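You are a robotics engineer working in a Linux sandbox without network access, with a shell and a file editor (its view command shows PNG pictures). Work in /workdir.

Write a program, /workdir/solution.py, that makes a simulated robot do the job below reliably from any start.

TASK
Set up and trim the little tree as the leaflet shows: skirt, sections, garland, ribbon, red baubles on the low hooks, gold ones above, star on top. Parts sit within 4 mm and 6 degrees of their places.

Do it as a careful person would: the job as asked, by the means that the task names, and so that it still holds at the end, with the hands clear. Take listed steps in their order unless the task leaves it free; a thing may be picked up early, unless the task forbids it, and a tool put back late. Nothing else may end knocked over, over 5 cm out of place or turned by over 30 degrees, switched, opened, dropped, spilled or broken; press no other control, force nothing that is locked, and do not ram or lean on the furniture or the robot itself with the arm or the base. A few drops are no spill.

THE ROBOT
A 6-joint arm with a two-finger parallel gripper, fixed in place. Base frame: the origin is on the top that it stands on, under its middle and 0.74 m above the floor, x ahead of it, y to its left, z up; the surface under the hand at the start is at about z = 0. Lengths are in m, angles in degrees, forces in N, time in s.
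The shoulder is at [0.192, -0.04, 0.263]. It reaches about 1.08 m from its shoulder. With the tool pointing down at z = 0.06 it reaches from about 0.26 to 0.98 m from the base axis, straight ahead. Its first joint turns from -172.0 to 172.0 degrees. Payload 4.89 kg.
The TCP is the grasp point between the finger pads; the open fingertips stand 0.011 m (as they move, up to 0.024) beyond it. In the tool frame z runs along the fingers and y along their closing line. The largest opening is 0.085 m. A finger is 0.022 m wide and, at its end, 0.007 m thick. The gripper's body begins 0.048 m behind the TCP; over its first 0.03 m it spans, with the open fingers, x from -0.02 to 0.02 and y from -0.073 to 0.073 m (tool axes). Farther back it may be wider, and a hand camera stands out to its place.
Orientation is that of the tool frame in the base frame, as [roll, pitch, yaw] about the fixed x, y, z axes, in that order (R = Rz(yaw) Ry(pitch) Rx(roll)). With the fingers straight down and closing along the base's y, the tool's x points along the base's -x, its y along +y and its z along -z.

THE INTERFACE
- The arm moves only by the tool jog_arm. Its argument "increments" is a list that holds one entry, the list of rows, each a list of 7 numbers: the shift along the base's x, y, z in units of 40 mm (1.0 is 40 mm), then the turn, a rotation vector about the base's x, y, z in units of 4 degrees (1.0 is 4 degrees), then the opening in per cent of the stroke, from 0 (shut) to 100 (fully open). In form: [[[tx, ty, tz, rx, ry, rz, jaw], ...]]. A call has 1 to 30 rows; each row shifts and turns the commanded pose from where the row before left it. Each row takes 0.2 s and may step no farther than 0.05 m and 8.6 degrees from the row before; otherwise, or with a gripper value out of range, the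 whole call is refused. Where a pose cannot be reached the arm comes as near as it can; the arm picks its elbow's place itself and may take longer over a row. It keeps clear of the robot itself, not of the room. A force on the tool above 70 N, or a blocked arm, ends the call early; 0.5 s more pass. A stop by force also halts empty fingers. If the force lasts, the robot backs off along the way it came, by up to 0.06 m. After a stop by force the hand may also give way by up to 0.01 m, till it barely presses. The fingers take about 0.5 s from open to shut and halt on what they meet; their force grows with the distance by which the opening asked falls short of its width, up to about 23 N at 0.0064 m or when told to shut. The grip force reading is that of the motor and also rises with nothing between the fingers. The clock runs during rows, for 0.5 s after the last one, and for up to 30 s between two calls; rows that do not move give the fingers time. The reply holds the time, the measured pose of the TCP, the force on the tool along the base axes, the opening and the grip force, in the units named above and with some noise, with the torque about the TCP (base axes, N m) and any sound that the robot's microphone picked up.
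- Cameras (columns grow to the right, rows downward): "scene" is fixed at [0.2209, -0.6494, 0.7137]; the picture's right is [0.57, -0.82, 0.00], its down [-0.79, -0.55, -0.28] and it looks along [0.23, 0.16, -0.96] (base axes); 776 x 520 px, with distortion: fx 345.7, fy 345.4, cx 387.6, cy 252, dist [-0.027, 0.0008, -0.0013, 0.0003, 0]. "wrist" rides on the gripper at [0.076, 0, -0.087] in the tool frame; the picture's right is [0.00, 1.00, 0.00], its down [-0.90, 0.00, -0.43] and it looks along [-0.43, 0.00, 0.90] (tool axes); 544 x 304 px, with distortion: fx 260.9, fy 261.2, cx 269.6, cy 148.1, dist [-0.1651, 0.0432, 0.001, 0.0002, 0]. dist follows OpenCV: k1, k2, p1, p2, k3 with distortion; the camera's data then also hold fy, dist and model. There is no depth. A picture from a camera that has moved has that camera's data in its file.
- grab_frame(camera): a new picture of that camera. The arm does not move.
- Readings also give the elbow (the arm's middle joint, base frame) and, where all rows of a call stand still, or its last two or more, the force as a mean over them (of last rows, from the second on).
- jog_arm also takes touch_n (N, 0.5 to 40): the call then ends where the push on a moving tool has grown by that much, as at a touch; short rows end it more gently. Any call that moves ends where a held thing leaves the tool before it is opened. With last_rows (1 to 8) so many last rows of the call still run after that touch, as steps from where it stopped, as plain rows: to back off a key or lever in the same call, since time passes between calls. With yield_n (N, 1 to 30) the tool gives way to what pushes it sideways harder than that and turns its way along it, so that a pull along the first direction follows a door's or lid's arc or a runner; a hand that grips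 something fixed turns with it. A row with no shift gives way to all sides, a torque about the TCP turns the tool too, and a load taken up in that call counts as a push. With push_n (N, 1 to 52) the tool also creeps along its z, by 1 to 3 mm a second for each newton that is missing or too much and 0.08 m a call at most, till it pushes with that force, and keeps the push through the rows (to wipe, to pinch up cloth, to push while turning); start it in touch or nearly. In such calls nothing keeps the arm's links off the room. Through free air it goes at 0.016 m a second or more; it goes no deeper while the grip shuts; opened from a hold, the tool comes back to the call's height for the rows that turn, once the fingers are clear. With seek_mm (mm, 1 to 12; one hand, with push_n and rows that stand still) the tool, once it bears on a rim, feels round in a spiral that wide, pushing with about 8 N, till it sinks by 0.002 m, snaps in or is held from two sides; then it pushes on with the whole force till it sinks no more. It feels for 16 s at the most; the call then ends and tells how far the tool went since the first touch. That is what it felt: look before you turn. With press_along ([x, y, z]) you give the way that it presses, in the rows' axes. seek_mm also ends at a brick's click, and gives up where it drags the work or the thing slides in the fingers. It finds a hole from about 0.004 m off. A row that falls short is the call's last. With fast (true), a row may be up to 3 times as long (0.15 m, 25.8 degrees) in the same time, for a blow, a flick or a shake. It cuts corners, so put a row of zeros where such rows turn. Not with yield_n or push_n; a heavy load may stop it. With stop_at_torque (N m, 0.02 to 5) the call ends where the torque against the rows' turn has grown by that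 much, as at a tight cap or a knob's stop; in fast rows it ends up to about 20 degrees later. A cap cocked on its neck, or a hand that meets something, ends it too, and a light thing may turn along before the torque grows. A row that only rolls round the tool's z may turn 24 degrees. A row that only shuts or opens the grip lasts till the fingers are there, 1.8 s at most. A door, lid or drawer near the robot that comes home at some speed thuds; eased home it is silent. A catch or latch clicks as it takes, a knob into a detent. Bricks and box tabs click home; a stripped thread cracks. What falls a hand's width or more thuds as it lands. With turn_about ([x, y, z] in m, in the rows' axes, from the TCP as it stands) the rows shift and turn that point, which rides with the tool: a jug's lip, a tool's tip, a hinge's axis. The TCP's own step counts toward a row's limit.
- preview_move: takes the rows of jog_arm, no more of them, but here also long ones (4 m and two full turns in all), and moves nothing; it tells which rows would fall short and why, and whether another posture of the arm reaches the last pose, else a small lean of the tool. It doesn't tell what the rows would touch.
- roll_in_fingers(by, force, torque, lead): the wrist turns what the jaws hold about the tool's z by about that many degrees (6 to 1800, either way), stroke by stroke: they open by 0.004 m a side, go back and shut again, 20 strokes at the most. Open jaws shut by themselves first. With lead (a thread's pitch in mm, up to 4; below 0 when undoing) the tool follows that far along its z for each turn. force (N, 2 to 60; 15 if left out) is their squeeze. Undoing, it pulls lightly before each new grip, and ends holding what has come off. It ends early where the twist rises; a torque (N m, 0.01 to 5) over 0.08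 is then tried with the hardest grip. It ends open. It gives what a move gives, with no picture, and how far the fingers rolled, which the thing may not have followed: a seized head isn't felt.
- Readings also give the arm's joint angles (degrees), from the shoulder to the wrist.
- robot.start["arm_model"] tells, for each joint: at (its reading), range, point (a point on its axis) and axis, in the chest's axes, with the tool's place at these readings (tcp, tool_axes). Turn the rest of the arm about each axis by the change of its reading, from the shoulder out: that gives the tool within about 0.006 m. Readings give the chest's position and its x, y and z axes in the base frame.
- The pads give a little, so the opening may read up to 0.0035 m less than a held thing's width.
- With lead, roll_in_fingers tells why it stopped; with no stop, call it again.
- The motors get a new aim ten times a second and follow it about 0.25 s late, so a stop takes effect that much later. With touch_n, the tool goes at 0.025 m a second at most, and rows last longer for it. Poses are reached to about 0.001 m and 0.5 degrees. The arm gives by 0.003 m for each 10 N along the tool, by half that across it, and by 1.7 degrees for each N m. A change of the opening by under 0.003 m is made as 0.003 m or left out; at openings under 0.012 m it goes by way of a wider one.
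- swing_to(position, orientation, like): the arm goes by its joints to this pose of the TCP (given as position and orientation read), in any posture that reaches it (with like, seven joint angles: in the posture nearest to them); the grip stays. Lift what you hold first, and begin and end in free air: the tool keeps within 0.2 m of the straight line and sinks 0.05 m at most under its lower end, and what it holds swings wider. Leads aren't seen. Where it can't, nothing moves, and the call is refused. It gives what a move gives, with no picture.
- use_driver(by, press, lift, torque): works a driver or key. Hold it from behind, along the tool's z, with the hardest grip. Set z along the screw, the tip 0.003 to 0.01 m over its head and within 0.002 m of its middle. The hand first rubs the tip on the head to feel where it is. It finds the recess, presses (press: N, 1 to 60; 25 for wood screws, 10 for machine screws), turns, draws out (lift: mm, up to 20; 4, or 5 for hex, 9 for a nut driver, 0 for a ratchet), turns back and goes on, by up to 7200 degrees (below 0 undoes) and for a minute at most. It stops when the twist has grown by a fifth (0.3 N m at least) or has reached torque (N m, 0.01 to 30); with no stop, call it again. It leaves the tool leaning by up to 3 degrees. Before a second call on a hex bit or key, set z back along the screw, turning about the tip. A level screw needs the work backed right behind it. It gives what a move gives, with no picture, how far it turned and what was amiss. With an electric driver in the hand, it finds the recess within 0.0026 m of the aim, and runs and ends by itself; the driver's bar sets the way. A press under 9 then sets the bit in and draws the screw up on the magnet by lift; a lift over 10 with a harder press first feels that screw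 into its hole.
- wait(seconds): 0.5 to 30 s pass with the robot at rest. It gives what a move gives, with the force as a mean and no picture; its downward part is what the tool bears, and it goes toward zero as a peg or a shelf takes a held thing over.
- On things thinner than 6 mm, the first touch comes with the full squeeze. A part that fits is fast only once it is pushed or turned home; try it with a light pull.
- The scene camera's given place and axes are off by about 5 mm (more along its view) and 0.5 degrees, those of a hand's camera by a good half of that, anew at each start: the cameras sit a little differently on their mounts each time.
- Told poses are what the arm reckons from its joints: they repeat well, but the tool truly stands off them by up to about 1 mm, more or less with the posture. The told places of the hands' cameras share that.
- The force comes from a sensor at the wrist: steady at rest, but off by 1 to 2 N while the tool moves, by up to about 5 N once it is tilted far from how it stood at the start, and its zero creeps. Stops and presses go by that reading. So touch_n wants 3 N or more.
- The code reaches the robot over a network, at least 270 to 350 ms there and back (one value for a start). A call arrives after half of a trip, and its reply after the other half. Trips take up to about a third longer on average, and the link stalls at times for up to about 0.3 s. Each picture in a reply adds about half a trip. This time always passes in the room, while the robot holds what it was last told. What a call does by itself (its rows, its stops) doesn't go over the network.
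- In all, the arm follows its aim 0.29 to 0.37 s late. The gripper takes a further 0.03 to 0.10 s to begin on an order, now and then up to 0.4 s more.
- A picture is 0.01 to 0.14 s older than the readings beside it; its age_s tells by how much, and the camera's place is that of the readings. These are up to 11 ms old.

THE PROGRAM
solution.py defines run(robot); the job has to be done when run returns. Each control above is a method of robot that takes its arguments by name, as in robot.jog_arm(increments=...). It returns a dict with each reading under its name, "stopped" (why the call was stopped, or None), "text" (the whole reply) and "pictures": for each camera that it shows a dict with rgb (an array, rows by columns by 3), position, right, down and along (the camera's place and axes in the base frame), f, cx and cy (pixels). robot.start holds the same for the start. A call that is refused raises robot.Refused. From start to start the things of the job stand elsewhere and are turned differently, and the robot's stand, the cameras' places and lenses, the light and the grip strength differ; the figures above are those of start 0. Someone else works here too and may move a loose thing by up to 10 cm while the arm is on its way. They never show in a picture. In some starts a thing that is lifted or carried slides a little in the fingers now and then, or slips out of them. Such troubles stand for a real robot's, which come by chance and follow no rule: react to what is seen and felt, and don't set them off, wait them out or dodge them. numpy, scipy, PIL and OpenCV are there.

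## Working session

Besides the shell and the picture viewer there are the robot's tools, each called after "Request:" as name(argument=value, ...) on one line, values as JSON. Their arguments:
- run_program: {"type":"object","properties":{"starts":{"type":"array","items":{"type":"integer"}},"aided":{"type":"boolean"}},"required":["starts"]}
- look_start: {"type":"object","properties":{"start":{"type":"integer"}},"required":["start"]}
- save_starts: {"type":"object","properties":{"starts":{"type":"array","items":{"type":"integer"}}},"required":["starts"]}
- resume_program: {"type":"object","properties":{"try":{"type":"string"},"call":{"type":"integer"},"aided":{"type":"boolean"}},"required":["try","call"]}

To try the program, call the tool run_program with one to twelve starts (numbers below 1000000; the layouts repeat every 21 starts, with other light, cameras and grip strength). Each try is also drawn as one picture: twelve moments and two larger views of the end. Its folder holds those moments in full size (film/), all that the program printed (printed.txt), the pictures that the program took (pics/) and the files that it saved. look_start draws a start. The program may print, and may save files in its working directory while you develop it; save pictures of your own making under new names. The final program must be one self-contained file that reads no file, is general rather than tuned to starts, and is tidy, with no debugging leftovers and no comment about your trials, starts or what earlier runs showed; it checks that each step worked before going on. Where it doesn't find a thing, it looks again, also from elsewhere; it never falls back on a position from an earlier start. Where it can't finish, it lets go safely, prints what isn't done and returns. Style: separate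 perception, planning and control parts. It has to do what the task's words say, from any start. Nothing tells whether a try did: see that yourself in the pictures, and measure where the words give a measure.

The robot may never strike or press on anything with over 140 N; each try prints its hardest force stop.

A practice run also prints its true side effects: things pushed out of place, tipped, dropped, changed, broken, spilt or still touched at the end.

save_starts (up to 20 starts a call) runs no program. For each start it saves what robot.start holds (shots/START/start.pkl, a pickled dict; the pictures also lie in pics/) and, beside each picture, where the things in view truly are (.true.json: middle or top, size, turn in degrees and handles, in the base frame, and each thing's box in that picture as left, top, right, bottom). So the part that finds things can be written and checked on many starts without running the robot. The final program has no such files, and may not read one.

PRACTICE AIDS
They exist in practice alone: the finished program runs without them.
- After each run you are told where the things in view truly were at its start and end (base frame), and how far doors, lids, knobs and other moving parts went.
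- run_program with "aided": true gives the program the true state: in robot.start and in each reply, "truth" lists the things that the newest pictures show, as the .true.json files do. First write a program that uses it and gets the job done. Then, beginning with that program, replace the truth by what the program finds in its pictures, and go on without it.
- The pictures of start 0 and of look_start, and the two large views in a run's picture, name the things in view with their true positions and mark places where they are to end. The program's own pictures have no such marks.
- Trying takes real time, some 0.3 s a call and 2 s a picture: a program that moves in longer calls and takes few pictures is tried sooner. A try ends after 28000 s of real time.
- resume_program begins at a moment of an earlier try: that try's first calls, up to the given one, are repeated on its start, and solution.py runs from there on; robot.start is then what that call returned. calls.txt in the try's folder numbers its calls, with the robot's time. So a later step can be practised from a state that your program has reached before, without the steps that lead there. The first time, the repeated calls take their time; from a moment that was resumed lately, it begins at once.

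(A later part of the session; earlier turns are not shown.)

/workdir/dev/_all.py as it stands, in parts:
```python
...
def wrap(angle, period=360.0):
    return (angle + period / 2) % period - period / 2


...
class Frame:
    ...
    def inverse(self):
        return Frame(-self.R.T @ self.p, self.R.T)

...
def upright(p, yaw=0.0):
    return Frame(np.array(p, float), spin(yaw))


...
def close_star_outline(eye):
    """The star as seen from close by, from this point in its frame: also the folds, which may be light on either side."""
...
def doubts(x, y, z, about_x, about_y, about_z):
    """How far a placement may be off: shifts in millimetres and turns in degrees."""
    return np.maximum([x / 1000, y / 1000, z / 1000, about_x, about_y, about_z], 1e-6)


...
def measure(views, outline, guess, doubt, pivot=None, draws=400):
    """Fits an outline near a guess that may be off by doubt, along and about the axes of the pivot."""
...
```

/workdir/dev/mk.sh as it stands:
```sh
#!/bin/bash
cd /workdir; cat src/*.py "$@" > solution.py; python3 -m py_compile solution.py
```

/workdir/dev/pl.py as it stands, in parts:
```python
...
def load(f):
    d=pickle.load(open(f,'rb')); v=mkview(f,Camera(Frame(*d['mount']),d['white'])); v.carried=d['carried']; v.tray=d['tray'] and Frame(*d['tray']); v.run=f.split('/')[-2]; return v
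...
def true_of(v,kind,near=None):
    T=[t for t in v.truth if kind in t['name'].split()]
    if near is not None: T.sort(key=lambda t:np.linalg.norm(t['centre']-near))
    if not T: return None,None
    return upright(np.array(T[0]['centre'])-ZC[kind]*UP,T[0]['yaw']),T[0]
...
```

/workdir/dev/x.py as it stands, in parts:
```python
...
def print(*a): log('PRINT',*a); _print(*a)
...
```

```bash
cd /workdir && cat src/40_arm.py src/50_worker.py
```

```text
# ======================================================================================
# Control
# ======================================================================================

class Failure(Exception):
    """A step did not work as planned."""


class Arm:
    """Turns ways and grips into the robot's calls and keeps its newest readings."""

    def __init__(self, robot):
        self.robot = robot
        self.reading = robot.start
        self.opening = min(self.gap, STROKE)
        self.aim = self.pose

    @property
    def pose(self):
        R = Rotation.from_euler("xyz", self.reading["orientation"], degrees=True).as_matrix()
        return Frame(np.array(self.reading["position"], float), R)

    @property
    def gap(self):
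        return float(self.reading["finger_gap"])

    def holds(self, width):
        """Whether the fingers have stopped on a thing of this width."""
        return abs(self.gap - width) < 0.003 and self.gap > EMPTY_GAP

    def rows(self, poses):
        rows = []
        for last, pose in zip([self.aim] + poses, poses):
            spin_by = Rotation.from_matrix(pose.R @ last.R.T).as_rotvec(degrees=True)
            rows.append([float(v) for v in (*((pose.p - last.p) / 0.04), *(spin_by / 4), 100 * self.opening / STROKE)])
        return rows

    def can_follow(self, way, then=()):
        """Whether the robot itself finds a way, and the poses that follow it, to be in its reach."""
        poses = [way[k] for k in np.unique(np.linspace(0, len(way) - 1, 30 - len(then)).round().astype(int))]
        try:
            return "fall short" not in self.robot.preview_move(increments=[self.rows(poses + list(then))])["text"]
        except self.robot.Refused:
            return False

    def jog(self, poses, **options):
        """One row for each pose. Tells whether all rows ran."""
        rows = self.rows(poses)
        for first in range(0, len(rows), 30):
            self.reading = self.robot.jog_arm(increments=[rows[first:first + 30]], **options)
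            if self.reading["stopped"]:
                self.aim = self.pose
                return False
        self.aim = poses[-1]
        return True

    def follow(self, way, step):
        """Runs along a way in rows of this length (one for all of it, or one for each leg), starting and stopping smoothly."""
        poses, angle = [self.aim] + list(way), np.clip(300 * step, 3.0, 7.5)
        turns = Rotation.from_matrix([f.R for f in poses])
        points = np.array([f.p for f in poses])
        cost = np.maximum(np.linalg.norm(np.diff(points, axis=0), axis=1) / step,
                          np.degrees((turns[1:] * turns[:-1].inv()).magnitude()) / angle) + 1e-6
        marks = np.concatenate([[0], np.cumsum(cost)])
        n = int(np.ceil(marks[-1] + 2))
        pace = np.minimum(np.minimum(np.arange(1, n + 1), np.arange(n, 0, -1)) / 3, 1)
        at = np.minimum(np.cumsum(pace) / pace.sum(), 1) * marks[-1]
        rows = [Frame(np.array([np.interp(s, marks, points[:, k]) for k in range(3)]), R)
                for s, R in zip(at, Slerp(marks, turns)(at).as_matrix())]
        return self.jog(rows + rows[-1:])

    def reckon(self):
        """In free air the measured pose is the commanded one: this takes out what has crept in."""
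        self.aim = self.pose

    def feel(self, pose, force, step=0.0015):
        """Creeps straight to a pose. Tells whether it met something on the way."""
        way = straight(self.aim, pose, step)
        return not self.jog(way, touch_n=force)

    def grip(self, opening):
        self.opening = float(np.clip(opening, 0, STROKE))
        self.jog([self.aim])

    def rest(self):
        """Lets the arm come to rest."""
        self.reading = self.robot.wait(seconds=0.5)

    def picture(self):
        return self.robot.grab_frame(camera="wrist")["pictures"]["wrist"]



class Worker:
    """Moves the hand among the things of the scene, looks at them, and takes and carries them."""

    def __init__(self, robot):
        self.arm = Arm(robot)
        self.scene = Scene()
        self.camera = Camera()
        self.ground = 0.0      # nothing is planned below this height
        self.carried = None    # the part in the hand
        self.planned = self.grip = None    # how it was to be gripped, and how it is; then half the retreat will do
        self.origin = None     # where it rested before
        self.spent = set()     # pairs of part and grip that have failed

    # --- Moving ---

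    def obstacles(self, *without):
        parts = [part for part in self.scene.parts.values() if part is not self.carried and part not in without]
        return Obstacles(parts, self.scene.tray, self.scene.leaflet, self.ground)

    @property
    def load(self):
        return self.carried and load_spheres(self.carried.kind, self.grip.held)

    def check_hold(self):
        """Raises a failure if the carried part has left the fingers."""
        part = self.carried
        if part and self.arm.gap < EMPTY_GAP:
            self.scene.let_fall(part, (self.arm.pose @ self.grip.held).p)
            self.carried = None
            raise Failure(f"the {part.name} slipped out of the fingers")

    @property
    def gap(self):
        """The widest that the fingers will be on the next move."""
        return self.arm.gap if self.carried else max(self.arm.gap, self.arm.opening)

    def pace(self, way):
        """The length of the rows along a way. They are short where there is little room, since the arm cuts corners."""
        room = clearances(way, self.gap, self.obstacles(), self.load)
        return np.clip(1.6 * ndimage.minimum_filter1d(room, 3), 0.005, 0.04)

    def go(self, way, step=None):
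        """Runs along a way through free air, and checks that the hand and its load have arrived."""
        arm = self.arm
        arrived = arm.follow(way, step or self.pace(way))
        if not arrived or np.linalg.norm(arm.pose.p - way[-1].p) > 0.0012:
            arm.rest()
        arm.reckon()
        self.check_hold()
        if not arrived or np.linalg.norm(arm.pose.p - way[-1].p) > 0.003:
            raise Failure("the hand was held up on its way")

    def feel(self, pose, force, step=0.0015):
        """Creeps to a pose. If it meets something, tells how far short of the pose the hand is then."""
        met = self.arm.feel(pose, force, step)
        if not met and np.linalg.norm(self.arm.pose.p - pose.p) > 0.003:
            self.arm.rest()
        self.check_hold()
        short = float(np.linalg.norm(self.arm.pose.p - pose.p))
        return short if met or short > 0.003 else 0.0

    def way_to(self, goal, then=()):
        """A clear way that the robot agrees to, with the poses that are to follow it; None if there is none."""
        ways = clear_ways(self.arm.pose, goal, self.gap, self.obstacles(), self.load)
        return next((way for way in islice(ways, 5) if self.arm.can_follow(way, then)), None)

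    def withdraw(self):
        """Takes the hand a little away from whatever it is near."""
        self.arm.reckon()
        ways = withdrawing_ways(self.arm.pose, self.arm.gap, self.obstacles(), self.load)
        if way := next(filter(self.arm.can_follow, ways), None):
            self.feel(way[-1], 10, 0.005)
            self.arm.reckon()

    def push(self, point, direction, distance):
        """Pushes a light thing, by about this distance, with the side of the shut fingers till they are at the point."""
        self.arm.opening = 0.0
        for stroke in pushing_ways(point, direction, distance + 0.008, self.obstacles()):
            way = self.way_to(stroke[0], stroke[1:])
            if way:
                self.go(way)
                if not self.feel(stroke[-2], 5, 0.003):
                    self.feel(stroke[-1], 6, 0.0007)
                return self.go(stroke[-2::-1], 0.006)
        raise Failure("there is no room to push")

    # --- Looking ---

    def look(self):
        return View(self.arm.picture(), self.arm.pose, self.arm.gap, self.camera)

    def look_from(self, poses):
        """A view from the first of these poses that can be reached; None if there is none."""
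        if way := next(filter(None, map(self.way_to, poses[:24:3])), None):
            self.go(way)
            return self.look()
        return None

    def look_at(self, target, distance, yaw=0.0, lean=FROM_ABOVE, keep_yaw=False):
        loose_yaw = None if keep_yaw else self.arm.pose.yaw
        view = self.look_from(viewing_poses(np.array(target), distance, yaw, lean, self.obstacles(), loose_yaw))
        if view is None:
            raise Failure("there is no place to look from")
        return view

    def look_round(self, part, distance):
        """Slanting views of a loose part, each from another side."""
        poses = slanting_poses(part.middle, distance, self.arm.pose.yaw, self.obstacles(), self.obstacles(part))
        while view := self.look_from(poses):
            yield view
            poses = [pose for pose in poses if np.linalg.norm(pose(CAMERA_AT) - view.eye.p) > 0.6 * distance]

    def overview(self, yaw, x=0.33):
        return [self.look_at([x, y, 0], 0.48, yaw, -10, True) for y in (-0.8, -0.45, -0.1)]

    def survey(self):
        """Finds the leaflet and the kit from high up, and calibrates the camera on the stand."""
        scene, stand = self.scene, self.scene.parts["stand"]
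        self.go([self.arm.pose.raised(max(0.0, 0.37 - self.arm.pose.p[2]))])
        self.ground = LEAFLET_HEIGHT * np.cos(np.radians(LEAFLET_LEAN)) - 0.02
        for yaw, x in ((180, 0.33), (90, 0.25), (-90, 0.4)):
            views = self.overview(yaw, x)
            if scene.spot_kit(views):
                break
        for sideways in ((-0.55, -0.75), (-0.9, -0.7, -0.5), (-0.6, -0.4, -0.2)):
            scene.leaflet = scene.leaflet or find_leaflet([self.look_at([0.05, y, 0.08], 0.5, 0, 15, True) for y in sideways])
        if scene.leaflet is None or any(part.frame is None for part in scene.parts.values()):
            raise Failure("the leaflet or some of the kit is not to be seen")
        self.ground = 0.0
        for _ in range(3):
            close = [self.look_at(stand.frame.p, 0.25, yaw, 0, True) for yaw in (0, 90, 180, -120)]
            if calibrate([(stand, close)] + [(part, views) for part in scene.of_kind("skirt", "garland")]) > LEAST_SHARE["stand"]:
                stand.fitted = True
                scene.spot_kit(views)
                return
            self.locate(stand)
        raise Failure("the stand cannot be measured")

    def locate(self, part):
        """Measures a loose part from close by. Where it is no longer in its place, it is sought further afield."""
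        if self.close_up(part):
            return
        last, ruled_out = part.frame, []
        for views, centre, radius in self.searches(part):
            for _ in range(2):
                if not self.scene.glimpse(part, views, centre, radius, ruled_out):
                    break
                ruled_out.append(part.middle)
                if self.close_up(part):
                    return
                part.frame = last
        raise Failure(f"the {part.name} is not to be found")

    def searches(self, part):
        """Views in which to seek a lost part, with the centre and radius of what they show."""
        foot = self.scene.parts["stand"].frame.p
        yield list(islice(self.look_round(part, 0.38), 2)), part.middle, 0.25
        yield self.overview(180), *EVERYWHERE
        for yaw in range(0, 360, 90) if part.kind in TRINKETS else ():
            yield [self.look_at(foot + 0.08 * heading(yaw), 0.3, yaw + side, 30) for side in (-25, 25)], foot, 0.25
        yield self.overview(90, 0.2), *EVERYWHERE
        yield self.overview(-90, 0.45), *EVERYWHERE

    def close_up(self, part):
        """Looks at a loose part till it is seen where it was expected. Tells whether it was."""
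        for _ in range(3):
            before = part.middle
            if not self.sight(part):
                return False
            if np.linalg.norm(part.middle - before) < 0.02:
                return True
        return False

    def sight(self, part):
        """Looks for a loose part about where it was. Tells whether it was found."""
        scene, before = self.scene, part.middle
        distance = 0.19 if part.kind in TRINKETS else 0.2 + 1.1 * part.shape.radius
        if part.seat is not None:
            if not scene.spot_tray([self.look_at(scene.tray.p, 0.26)], scene.tray.p, 0.13):
                return False
            if not part.astray or np.linalg.norm(part.middle - before) > 0.005:
                return True
        elif not part.astray:
            if part.kind in TRINKETS or scene.spot_level(part, [self.look_at(part.frame.p, distance)], before, 0.13):
                return True
        views, sides = [], self.look_round(part, distance)
        for more in (3, 2):
            views += islice(sides, more)
            if len(views) < 2:
                return False
            if part.seat is not None and scene.refine(part, views):
                return True
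            part.seat = None
            if scene.spot_fallen(part, views):
                return True
        return False

    # --- Handling ---

    def choose_grip(self, part, grips, entries, brushed=()):
        """A grip with which the part can be taken, carried and set in its place, and the way to it; None if there is none."""
        obstacles = self.obstacles(part, *brushed)
        grips = [grip for grip in grips if (part, grip) not in self.spent] or grips
        for _, grip in rank_grips(part, grips, entries, obstacles, 10):
            hand = part.frame @ grip.hand
            taking = [hand] + leaving_poses(part, hand)
            self.arm.opening = grip.opening
            way = self.way_to(hand.backed(APPROACH), taking)
            for entry in rank_entries(entries, grip, obstacles, hand)[:3 * bool(way)]:
                placing = placing_poses(entry, grip)
                carrying = next(clear_ways(taking[-1], placing[0], grip.width, obstacles, load_spheres(part.kind, grip.held)), None)
                if carrying and self.arm.can_follow(way + taking + carrying, placing):
                    return grip, way
        return None

    def take(self, part, choice):
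        """Grips a part, lifts it and measures how it sits in the hand."""
        if choice is None:
            part.astray = True
            raise Failure(f"there is no way to grip the {part.name}")
        arm, (grip, way) = self.arm, choice
        try:
            self.go(way)
            short = self.close_on(part, grip)
        except Failure:
            part.astray = True
            self.spent.add((part, grip))
            raise
        self.carried, self.origin = part, part.frame
        self.planned, self.grip = grip, replace(grip, hand=grip.hand.backed(short), retreat=grip.retreat / 2)
        leaving = leaving_poses(part, arm.aim)
        part.seat, part.hook, part.fitted = None, None, False
        self.go(leaving, 0.006)
        self.gauge()

    def close_on(self, part, grip):
        """Looks once more, goes in and shuts the fingers. Tells how far short of the planned grip they are."""
        if not self.scene.refine(part, [self.look()]):
            raise Failure(f"the {part.name} is not where it was")
        hand = part.frame @ grip.hand
        if self.feel(hand.backed(0.02), 5, 0.004) or (short := self.feel(hand, 5)) > 0.005:
            raise Failure(f"the hand met something on its way to the {part.name}")
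        self.arm.grip(0)
        if not self.arm.holds(grip.width):
            self.arm.grip(grip.opening)
            raise Failure(f"the fingers missed the {part.name}")
        return short

    def gauge(self):
        """Measures how the carried part sits in the hand."""
        part = self.carried
        if not self.arm.holds(self.grip.width):
            raise Failure(f"the {part.name} has shifted in the fingers")
        fix = measure_held(self.look(), part.kind, self.grip.held)
        if convincing(fix, part.kind):
            self.grip = replace(self.grip, hand=fix.frame.inverse())

    def hand_for(self, frame):
        return frame @ self.grip.hand

    def carry(self, entries):
        """Carries the part to the start of the first of these entries that can be reached."""
        for entry in entries[:6]:
            placing = placing_poses(entry, self.grip)
            if way := self.way_to(placing[0], placing[1:]):
                self.go(way)
                return entry
        raise Failure(f"there is no way to carry the {self.carried.name}")

    def bring(self, ranked_entries):
        """Carries the part to an entry that is still clear once it is known how the part sits in the hand there."""
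        for _ in range(3):
            entry = self.carry(ranked_entries())
            self.gauge()
            placing = placing_poses(entry, self.grip)
            if clearances(placing, self.grip.release, self.obstacles()).min() > -0.005 and self.arm.can_follow(placing):
                return entry
        raise Failure(f"there is no room to set the {self.carried.name} in")

    def fetch(self, part, choice, entries):
        """Takes a part and brings it to the best of these entries."""
        self.take(part, choice)
        return self.bring(lambda: rank_entries(entries, self.grip, self.obstacles(), self.arm.pose))

    def let_go(self, sink=0.0):
        """Opens the fingers and draws them back. With sink, they first loosen and let the part slide that far down."""
        part, arm = self.carried, self.arm
        self.check_hold()
        part.frame, part.astray, self.carried = arm.pose @ self.grip.held, True, None
        if sink:
            arm.grip(self.grip.width + 0.003)
            self.feel(arm.aim.raised(-sink), 5)
        arm.grip(self.grip.release)
        try:
            self.go([arm.aim.backed(self.planned.retreat)], 0.008)
        except Failure:
            self.withdraw()

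    def put_back(self):
        """Sets the carried part down where it was taken or, if there is no way there, under the hand."""
        above = self.origin.raised(0.03)
        way = self.way_to(self.hand_for(above)) or self.way_to(above @ self.planned.hand)
        if way:
            self.go(way)
        self.feel(self.arm.pose.raised(-self.arm.pose.p[2]), 5)
        self.let_go()
```

```bash
cd /workdir && cat src/00_head.py src/22_outlines.py src/24_find.py; cat /tmp/t32.py
```

```text
"""Sets up and trims the little tree in the leaflet's order.

The file has four parts: the geometry of the robot and the kit, perception (wrist camera),
planning (reach and clearance) and control (the arm and the steps of the job).
Lengths are in metres and angles in degrees, in the base frame unless stated otherwise.
"""
from collections import Counter
from contextlib import suppress
from copy import copy
from dataclasses import dataclass, field, replace
from functools import cache, partial, reduce
from itertools import compress, islice, product

import cv2
import numpy as np
from scipy import ndimage
from scipy.spatial.transform import Rotation, Slerp



def hook_outline(shape):
    notch = np.array([shape.hook, 0, HOOK_NOTCH_Z])
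    ends = notch + [-0.012, 0, 0.0042], np.array([shape.hook + HOOK_TIP_OUT, 0, HOOK_TIP_Z])
    return line(ends[0], notch, 5, GOLD, radius=0.0013, wire=True) + line(notch, ends[1], 7, GOLD, radius=0.0013, wire=True)


def loop_outline():
    loop = circle(LOOP_RADIUS, 0.0, 32, GOLD, radius=0.0008, wire=True).moved(Frame(LOOP_Z * UP, turn([90, 0, 0])))
    return loop[loop.points[:, 2] > 0.035]


def whole_star(facet):
    """The outline of one of the star's facets, repeated on both faces of its five points."""
    return around(facet + facet.moved(turned(turn([180, 0, 0]))), 5).moved(STAR_FACE)


def star_outline():
    """Five points with a ridge on either face, on a sleeve."""
    tip, corner, bulge = STAR_FACET
    facet = line(tip, corner, 4, GOLD, inward=-tip, blunt=0.45) + line(tip, bulge, 4, GOLD, inward=-tip, blunt=0.85)
    sleeve = both_sides(line(0.002 * UP, 0.021 * UP, 5, GOLD, radius=0.009)) + circle(0.009, 0.0, 16, GOLD, (-1, 1), blunt=0.707)
    return whole_star(facet) + sleeve


def inside_star(points):
    x, y, z = np.moveaxis(STAR_FACE.inverse()(points), -1, 0)
    folded = np.hypot(x, y)[..., None] * heading(np.abs(wrap(np.degrees(np.arctan2(y, x)), 72))) + np.abs(z)[..., None] * UP
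    sleeve = np.interp(points[..., 2], (0, SLEEVE_LENGTH, 0.036), (SLEEVE_RADIUS, SLEEVE_RADIUS, 0.004), 0, 0)
    return (folded @ np.linalg.solve(STAR_FACET, np.ones(3)) < 0.97) | (np.linalg.norm(points[..., :2], axis=-1) < 0.97 * sleeve)


def close_star_outline(eye):
    """The star as seen from close by, from this point in its frame: also the folds, which may be light on either side."""
    tip, corner, bulge = STAR_FACET
    facet = line(tip, corner, 4, LIGHT) + line(tip, bulge, 5, LIGHT) + line(corner, bulge, 2, LIGHT) + line(corner, -bulge, 1, LIGHT)
    folds = whole_star(facet) + circle(SLEEVE_RADIUS, 0.0, 24, LIGHT) + circle(SLEEVE_RADIUS, SLEEVE_LENGTH, 24, LIGHT)
    outline = both_sides(folds) + star_outline()
    rays = outline.points[:, None] + unit(eye - outline.points)[:, None] * np.arange(0.001, 0.06, 0.001)[:, None]
    return outline[~inside_star(rays).any(1) | (outline.radius > 0)]


def tray_sides():
    """The tray's four sides, each with its upper and lower edge."""
    corners = TRAY_HALF * np.array([(1, 1, 1), (-1, 1, 1), (-1, -1, 1), (1, -1, 1), (1, 1, 1)])
    sides = [line(a + level * UP, b + level * UP, int(np.linalg.norm(b - a) / 0.014), GOLD,
                  inward=-unit((a + b) * [1, 1, 0]) - np.sign(level) * UP, blunt=0.707)
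             for a, b in zip(corners, corners[1:]) for level in (-TRAY_HALF[2], TRAY_HALF[2])]
    return reduce(Outline.__add__, sides)


@cache
def outline_of(kind):
    """The outline by which a thing is measured."""
    if kind == "stand":
        return circle(0.0518, 0.005, 60, DARK, (-1, 0))
    if kind == "skirt":
        return (circle(0.064, 0.0115, 60, DARK, (-1, -0.3), blunt=0.2) + circle(0.0852, 0.003, 40, RED, (-1, 0.4), blunt=0.2)
                + circle(0.0115, 0.044, 20, DARK, (-1, 0)))
    if kind == "garland":
        return both_sides(circle(0.064, 0.005, 47, RED, radius=0.0043))
    if kind == "ribbon":
        return (circle(0.0507, 0.0003, 50, GOLD, (-0.37, 0.93), radius=0.0009)
                + circle(0.0441, 0.0174, 50, GOLD, (0.37, -0.93), radius=0.0009))
    if kind == "small":
        tip = np.array([0.0537, 0, 0.0095])
        return around(edge([tip], heading(np.array([55.0, 90, 125])), DARK, 0.0061)
                      + both_sides(line(tip, tip - [0.002, 0, 0], 2, DARK, radius=0.0044)), 13)
    if kind == "tipped":
        rod = both_sides(line(0.069 * UP, 0.098 * UP, 10, DARK, radius=0.0047)) + circle(0.0047, 0.099, 12, DARK, (-1, -1), blunt=0.707)
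        return rod + around(line([0.026, 0, 0.05], [0.055, 0, 0.017], 5, DARK, inward=-heading(0.0), blunt=0.95), 20)
    if kind in SECTIONS:
        return around(hook_outline(KINDS[kind]), 4)
    if kind in BAUBLES:
        return ball_outline(kind) + loop_outline()
    return star_outline()


def ball_outline(kind, count=40):
    return ball(BALL_RADIUS * UP, 0.97 * BALL_RADIUS, count, RED if kind == "red" else GOLD)


def trimmed_outline(section, baubles):
    """A section's hooks, with the balls of these baubles under them."""
    balls = [bulk_of(part.kind).moved(section.frame.inverse() @ hung_frame(section, part.hook)) for part in baubles]
    return reduce(Outline.__add__, balls, outline_of(section.kind))


def tray_outline(baubles):
    """The tray with these baubles in their pockets and the other pockets empty."""
    empty = circle(0.0096, 0.0096 - POCKETS[0][2], 16, DARK, (-1, 0))
    return reduce(Outline.__add__, [empty.moved(Frame(pocket)) for pocket in free_pockets(baubles)]
                  + [bulk_of(part.kind).moved(part.seat) for part in baubles], tray_sides())


@cache
def bulk_of(kind):
    """A rougher outline by which a thing is sought."""
    if kind in SECTIONS:
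        return circle({"large": 0.098, "middle": 0.074, "small": 0.047}[kind], 0.012, 37, DARK, (-1, 0))
    if kind == "garland":
        return circle(0.064, 0.005, 31, RED, radius=0.005, wire=True)
    if kind == "ribbon":
        return circle(0.048, 0.009, 31, GOLD, radius=0.006, wire=True)
    if kind in BAUBLES:
        return ball_outline(kind, 16)
    return (tray_sides() if kind == "tray" else outline_of(kind))[::2]


@dataclass(frozen=True)
class Fix:
    """Where a thing was measured, and how well."""
    frame: Frame
    hits: float            # points of its outline found in their places
    sought: float          # points in view

    @property
    def share(self):
        return self.hits / max(self.sought, 1)

    @property
    def merit(self):
        """Like the share, but a fix that rests on few points counts for less."""
        return self.hits / (self.sought + 20)


def best_of(fixes):
    return max(fixes, key=lambda fix: fix.merit, default=None)


def doubts(x, y, z, about_x, about_y, about_z):
    """How far a placement may be off: shifts in millimetres and turns in degrees."""
    return np.maximum([x / 1000, y / 1000, z / 1000, about_x, about_y, about_z], 1e-6)


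def likeness(views, outline, p, R, slack):
    """For many placements, how like the outline the pictures are there (1 at most)."""
    total, seen = np.zeros(len(p)), np.zeros(len(p))
    for view in views:
        pixels = view.pixels(view.eye.inverse()(p))
        near = np.flatnonzero(np.all(np.abs(pixels / view.rgb.shape[1::-1] - 0.5) < 0.75, 1))
        for chunk in np.array_split(near, 1 + len(near) // 2000):
            score, count = view.scores(outline, p[chunk], R[chunk], slack)
            total[chunk] += score
            seen[chunk] += count
    return total / (seen + 0.25 * len(outline.points))


def measure(views, outline, guess, doubt, pivot=None, draws=400):
    """Fits an outline near a guess that may be off by doubt, along and about the axes of the pivot."""
    pivot = pivot or guess
    local = pivot.inverse() @ guess
    trials = np.random.default_rng(0).normal(size=(draws, 6))
    turns = turn(trials[:, 3:] * doubt[3:])
    merit = likeness(views, outline, pivot(trials[:, :3] * doubt[:3] + turns @ local.p), pivot.R @ turns @ local.R, 0.001)
    merit -= 0.004 * np.sum(trials ** 2, 1)
    fixes = []
    for start in [np.zeros(6), *trials[np.argsort(-merit)[:3]] * doubt]:
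        x, counts = adjust([(view, outline) for view in views],
                           lambda x: [view.eye.inverse() @ pivot @ nudge(x) @ local for view in views], doubt, 4, start)
        hits, sought = counts.sum(0)
        fixes.append((hits - 0.5 * np.sum((x / doubt) ** 2), Fix(pivot @ nudge(x) @ local, hits, sought)))
    return max(fixes, key=lambda item: item[0])[1]


def table_grid(centre, radius, step):
    """Points at the height of the centre."""
    axis = np.arange(-radius, radius + step / 2, step)
    offsets = np.stack(np.meshgrid(axis, axis, 0.0), -1).reshape(-1, 3)
    points = centre + offsets[np.linalg.norm(offsets, axis=1) <= radius]
    return points[np.all((points[:, :2] > WORK_LOW) & (points[:, :2] < WORK_HIGH), 1)]


def placements(points, frames):
    """Each of the frames set at each of the points."""
    p, R = stacked(frames)
    return (points[None] + p[:, None]).reshape(-1, 3), np.repeat(R, len(points), 0)


def peaks(views, outline, p, R, slack, count):
    """Those of many placements, apart from each other, at which the pictures are most like an outline."""
    merit, found = likeness(views, outline, p, R, slack), []
    while len(found) < count and merit.max(initial=0) > 0.15:
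        k = merit.argmax()
        found.append(Frame(p[k], R[k]))
        merit[(np.linalg.norm(p - p[k], axis=1) < 4 * slack) & (np.sum(R * R[k], (1, 2)) > 2.5)] = 0
    return found


def best_turn(views, outline, frame, angles, radius):
    """The turn about its own axis, and the shift across it, at which a thing looks most like the pictures."""
    p, R = placements(table_grid(np.zeros(3), radius, 0.0025), [turned(spin(angle)) for angle in angles])
    return (peaks(views, outline, frame(p), frame.R @ R, 0.001, 1) + [frame])[0]


def find_tray(views, outline, centre, radius):
    fixes, poses = [], [turned(spin(yaw)) for yaw in range(0, 180, 10)]
    for frame in peaks(views, bulk_of("tray"), *placements(table_grid(centre, radius, 0.012), poses), 0.012, 3):
        frame = measure(views, bulk_of("tray"), frame, doubts(4, 4, 0, 0, 0, 5), draws=100).frame
        fixes.append(measure(views, outline, best_turn(views, outline, frame, (0, 180), 0.005), doubts(2, 2, 0, 0, 0, 2), draws=100))
    return best_of(fixes)


def close_in(views, kind, frame, loose):
    """Measures a round part that has been roughly found. If loose, its height and tilt are in doubt too."""
    outline, period = outline_of(kind), KINDS[kind].period
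    frame = measure(views, bulk_of(kind), frame, doubts(4, 4, 5 * loose, 5 * loose, 5 * loose, 0), draws=100 + 300 * loose).frame
    if period:
        frame = best_turn(views, outline, frame, np.arange(0, period, 1.5), 0.0125)
    return measure(views, outline, frame, doubts(2, 2, 3 * loose, 3 * loose, 3 * loose, 2 * bool(period)), draws=100 + 300 * loose)


def find_level(views, kind, points):
    """The best match for a round part that stands level on one of these points."""
    frames = peaks(views, bulk_of(kind), *placements(points, [turned(np.eye(3))]), 0.006, 4)
    return best_of([close_in(views, kind, frame, False) for frame in frames])


def find_propped(views, kind, points, relief):
    """The best match for a round part that lies on other things, tilted so that its middle is as low as it can be."""
    body, middle = part_spheres(kind), KINDS[kind].middle * UP
    tilts = turn([np.zeros(3)] + [tilt * heading(way) for tilt in (4, 9, 15, 22, 29, 36) for way in range(0, 360, 20)])
    heights = []
    for R in tilts:
        offsets = (body[:, :3] - middle) @ R.T
        heights.append((relief(points[:, None] + offsets) + body[:, 3] - offsets[:, 2]).max(1))
    R = tilts[np.argmin(heights, 0)]
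    p = points + np.min(heights, 0)[:, None] * UP - R @ middle
    return best_of([close_in(views, kind, frame, True) for frame in peaks(views, bulk_of(kind), p, R, 0.007, 4)])


def measure_tipped(views, frame):
    return measure(views, outline_of("tipped"), frame, doubts(3, 3, 1, 1, 1, 4), Frame(frame(0.07 * UP)))


def find_tipped(views, points):
    """The best match for the small section lying on its side."""
    poses = [turned(spin(yaw)) @ SMALL_TIPPED for yaw in range(0, 360, 8)]
    blots = peaks(views, bulk_of("small"), *placements(points, [turned(np.eye(3))]), 0.012, 4)
    return best_of([measure_tipped(views, frame) for blot in blots
                    for frame in peaks(views, outline_of("tipped"), *placements(table_grid(blot.p, 0.05, 0.005), poses), 0.003, 2)])


def find_on_edge(views, points):
    """The best match for the ribbon standing on its edge."""
    poses = [turned(spin(yaw)) @ RIBBON_ON_EDGE for yaw in range(0, 360, 15)]
    frames = peaks(views, bulk_of("ribbon"), *placements(points, poses), 0.006, 4)
    return best_of([close_in(views, "ribbon", frame @ side, True) for frame in frames for side in (Frame(np.zeros(3)), RIBBON_INVERTED)])


def coloured_points(views, cue, points, lowest, relief):
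    """Those points above the given ones, from lowest to just over the relief, that show a colour wherever they are in view."""
    points = (points + np.arange(lowest, 0.26, 0.007)[:, None, None] * UP).reshape(-1, 3)
    points = points[points[:, 2] < relief(points) + lowest + 0.012]
    values = np.array([view.sample(cue, view.pixels(view.eye.inverse()(points))) for view in views])
    return points[np.any(values > 0.08, 0) & (np.sum(values < 0.03, 0) <= np.sum(values > 0.08, 0))]


def find_star(views, points, relief):
    """The best match for the star, lying or standing."""
    outline, centre = outline_of("star"), STAR_FACE.p
    frames, fixes = [], []
    for rest, turns, count in ((STAR_LYING, 360, 8), (upright(np.zeros(3)), 180, 3)):
        poses = [turned(spin(yaw)) @ rest.shifted(-rest(centre)) for yaw in range(0, turns, 12)]
        spots = coloured_points(views, GOLD, points, rest(centre)[2], relief)
        frames += peaks(views, bulk_of("star"), *placements(spots, poses), 0.003, count)
    for frame in frames:
        for doubt in (doubts(3, 3, 3, 10, 10, 6), doubts(1, 1, 1.5, 4, 4, 2)):
            fix = measure(views, outline, frame, doubt, Frame(frame(centre)))
            frame = fix.frame
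        fixes.append(fix)
    return best_of(fixes)


def find_ball(views, kind, points, relief):
    """The best match for a bauble's ball, whichever way its loop points."""
    outline = ball_outline(kind)
    points = coloured_points(views, outline.cue[0], points, BALL_RADIUS, relief)
    frames = peaks(views, bulk_of(kind), *placements(points, [Frame(-BALL_RADIUS * UP)]), 0.004, 5)
    return best_of([measure(views, outline, frame, doubts(3, 3, 4, 0, 0, 0), draws=150) for frame in frames])


def find_loop(views, centre):
    """How the bauble whose ball is at this point is turned."""
    axes = all_round(3000)
    axes = axes[centre[2] + 0.04 * axes[:, 2] > -0.003]
    across = unit(np.cross(axes, UP))
    R = np.concatenate([np.stack([across, np.cross(axes, across), axes], -1) @ spin(angle) for angle in range(0, 180, 12)])
    frames = peaks(views, loop_outline(), centre - BALL_RADIUS * R[:, :, 2], R, 0.001, 6)
    return best_of([measure(views, loop_outline(), f, doubts(0.5, 0.5, 0.5, 3, 3, 8), Frame(centre, f.R)) for f in frames])


def support(views, outline, frame):
    """How well the pictures bear out an outline in a given place."""
    _, counts = adjust([(view, outline) for view in views], lambda _: [view.eye.inverse() @ frame for view in views], np.ones(0), 1.5)
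    return Fix(frame, *counts.sum(0))


def fit_held(view, kind, held, wider):
    """Fits a part in the hand near where it sat. It can slide and turn only as the pads allow."""
    part, closing, outline = view.hand @ held, view.hand.R[:, 1], outline_of(kind)
    across = unit(np.cross(closing, part.R[:, 2]))
    pivot = Frame(view.hand([0, 0, fingertip(view.gap) - 0.005]), np.column_stack([across, closing, np.cross(across, closing)]))
    if kind in BAUBLES:
        pivot, doubt = Frame(part(BALL_RADIUS * UP), pivot.R), doubts(1.4, 0.4, 1.4, 4, 4, 3)
    elif kind == "star":
        outline, doubt = close_star_outline(part.inverse()(view.eye.p)), doubts(1, 0.5, 1.5, 0.7, 4, 2 * wider)
    else:
        doubt = doubts(1.5, 0.7, 1.5, 2, 5, 2) if kind in RINGS else doubts(1.5, 0.5, 1.5, 0.7, 3, 3)
    fix = measure([view], outline, part, doubt * [wider, 1, wider, 1, wider, 1], pivot, int(400 * wider ** 2))
    return replace(fix, frame=view.hand.inverse() @ fix.frame)


def measure_held(view, kind, held):
    """Where a part sits in the hand, given where it sat. A large slide or swing counts only if it fits clearly better."""
    near, far = (fit_held(view, kind, held, wider) for wider in (1.0, 3.0))
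    if kind == "star":
        near, far = (fit_held(view, kind, fix.frame, 0.7) for fix in (near, far))
        return far if far.merit > max(1.17 * near.merit, 0.13) else near
    return far if far.hits > 2 * near.hits + 2 else near


def measure_hanging(view, kind, hung):
    """How a bauble hangs on its hook. It can lean to either side of the wire and hardly any other way."""
    return measure([view], outline_of(kind), hung, doubts(3, 1.2, 1, 1, 3, 3), hung.raised(BALL_RADIUS))


def measure_lean(view, kind, hung):
    """How far a hanging bauble leans to the side, seen from outside the tree; 0 if its loop cannot be made out."""
    outline = ball_outline(kind) if kind == "red" else ball(BALL_RADIUS * UP, BALL_RADIUS, 40, LIGHT)
    frame = measure([view], outline, hung, doubts(3, 2, 2, 0, 0, 0)).frame
    fix = measure([view], loop_outline(), frame, doubts(0, 1.5, 1.5, 2, 5, 4), frame.raised(BALL_RADIUS))
    return float(np.degrees(np.arcsin((hung.inverse() @ fix.frame).R[0, 2]))) * (fix.share > 0.15)


def measure_section(views, outline, frame):
    """A section on the tree, where it is free to turn. A large turn counts only if it fits clearly better."""
    near = measure(views, outline, frame, doubts(1.5, 1.5, 0.7, 0, 0, 1.5))
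    far = measure(views, outline, frame, doubts(1.5, 1.5, 0.7, 0, 0, 20), draws=3000)
    return far if far.hits > 1.3 * near.hits + 1 else near
exec(open('/workdir/dev/pl.py').read())
fs=sorted(glob.glob('/workdir/runs/05[0156]_*/p*_star_stack_check_place.pkl')+glob.glob('/workdir/runs/04[0-3]_*/p*_star_stack_check_place.pkl'))
R=[]
for f in fs:
    v=load(f); T,t=true_of(v,'star')
    if T is None or abs(T.p[2]-0.294)>0.003: continue
    P=v.parts['star'].frame; row=[]
    for off in (0,5,-5):
        G=upright(P.p,P.yaw+wrap(T.yaw-P.yaw,180)+off)
        a=measure([v],outline_of('star'),G,doubts(1.5,1.5,1,0,0,3))
        b=measure([v],close_star_outline(G.inverse()(v.eye.p)),G,doubts(1.5,1.5,1,0,0,5))
        c=measure([v],close_star_outline(b.frame.inverse()(v.eye.p)),b.frame,doubts(1,1,1,0,0,3))
        row+=[wrap(x.frame.yaw-T.yaw,180) for x in (a,b,c)]
    R.append(row+[a.share,b.share,c.share])
R=np.array(R); print(len(R)); print(np.round(np.sqrt((R[:,:9]**2).mean(0)),1)); print(np.round(np.abs(R[:,:9]).max(0),1)); print(np.round(np.percentile(R[:,9:],[0,10,50],axis=0),2))
```

```bash
cd /workdir && cat dev/ed.py; dev/mk.sh; cat > /tmp/t33.py <<'EOF'
exec(open('/workdir/dev/pl.py').read())
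fs=sorted(glob.glob('/workdir/runs/05[01567]_*/p*_star_stack_check_place.pkl')+glob.glob('/workdir/runs/04[0-3]_*/p*_star_stack_check_place.pkl'))
R=[]
for f in fs:
    v=load(f); T,t=true_of(v,'star')
    if T is None or abs(T.p[2]-0.294)>0.003: continue
    P=v.parts['star'].frame; row=[]
    for off in (0,5,-5,12,-12):
        G=upright(P.p,P.yaw+wrap(T.yaw-P.yaw,180)+off)
        b=measure([v],close_star_outline(G.inverse()(v.eye.p)),G,doubts(1.5,1.5,1,0,0,7),draws=800)
        c=measure([v],close_star_outline(b.frame.inverse()(v.eye.p)),b.frame,doubts(1,1,1,0,0,3))
        row+=[wrap(x.frame.yaw-T.yaw,180) for x in (b,c)]
    R.append(row+[b.share,c.share])
R=np.array(R); print(len(R)); print(np.round(np.sqrt((R[:,:10]**2).mean(0)),1)); print(np.round(np.abs(R[:,:10]).max(0),1)); print(np.round(np.percentile(R[:,10:],[0,10,50],axis=0),2))
EOF
time python3 /tmp/t33.py
```

```text
def sub(p,a,b):
    p='/workdir/src/'+[f for f in __import__('os').listdir('/workdir/src') if f.startswith(p)][0]
    s=open(p).read(); assert s.count(a)==1,(p,a,s.count(a)); open(p,'w').write(s.replace(a,b))
50
[ 0.5  0.5  0.6  0.6  0.6  0.6 11.1 11.3 13.  13.1]
[ 2.   2.1  1.6  2.   2.5  2.2 18.3 19.6 18.8 19. ]
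[[0.13 0.13]
 [0.15 0.15]
 [0.18 0.19]]
real	0m48.376s
user	0m46.545s
sys	0m1.843s
```

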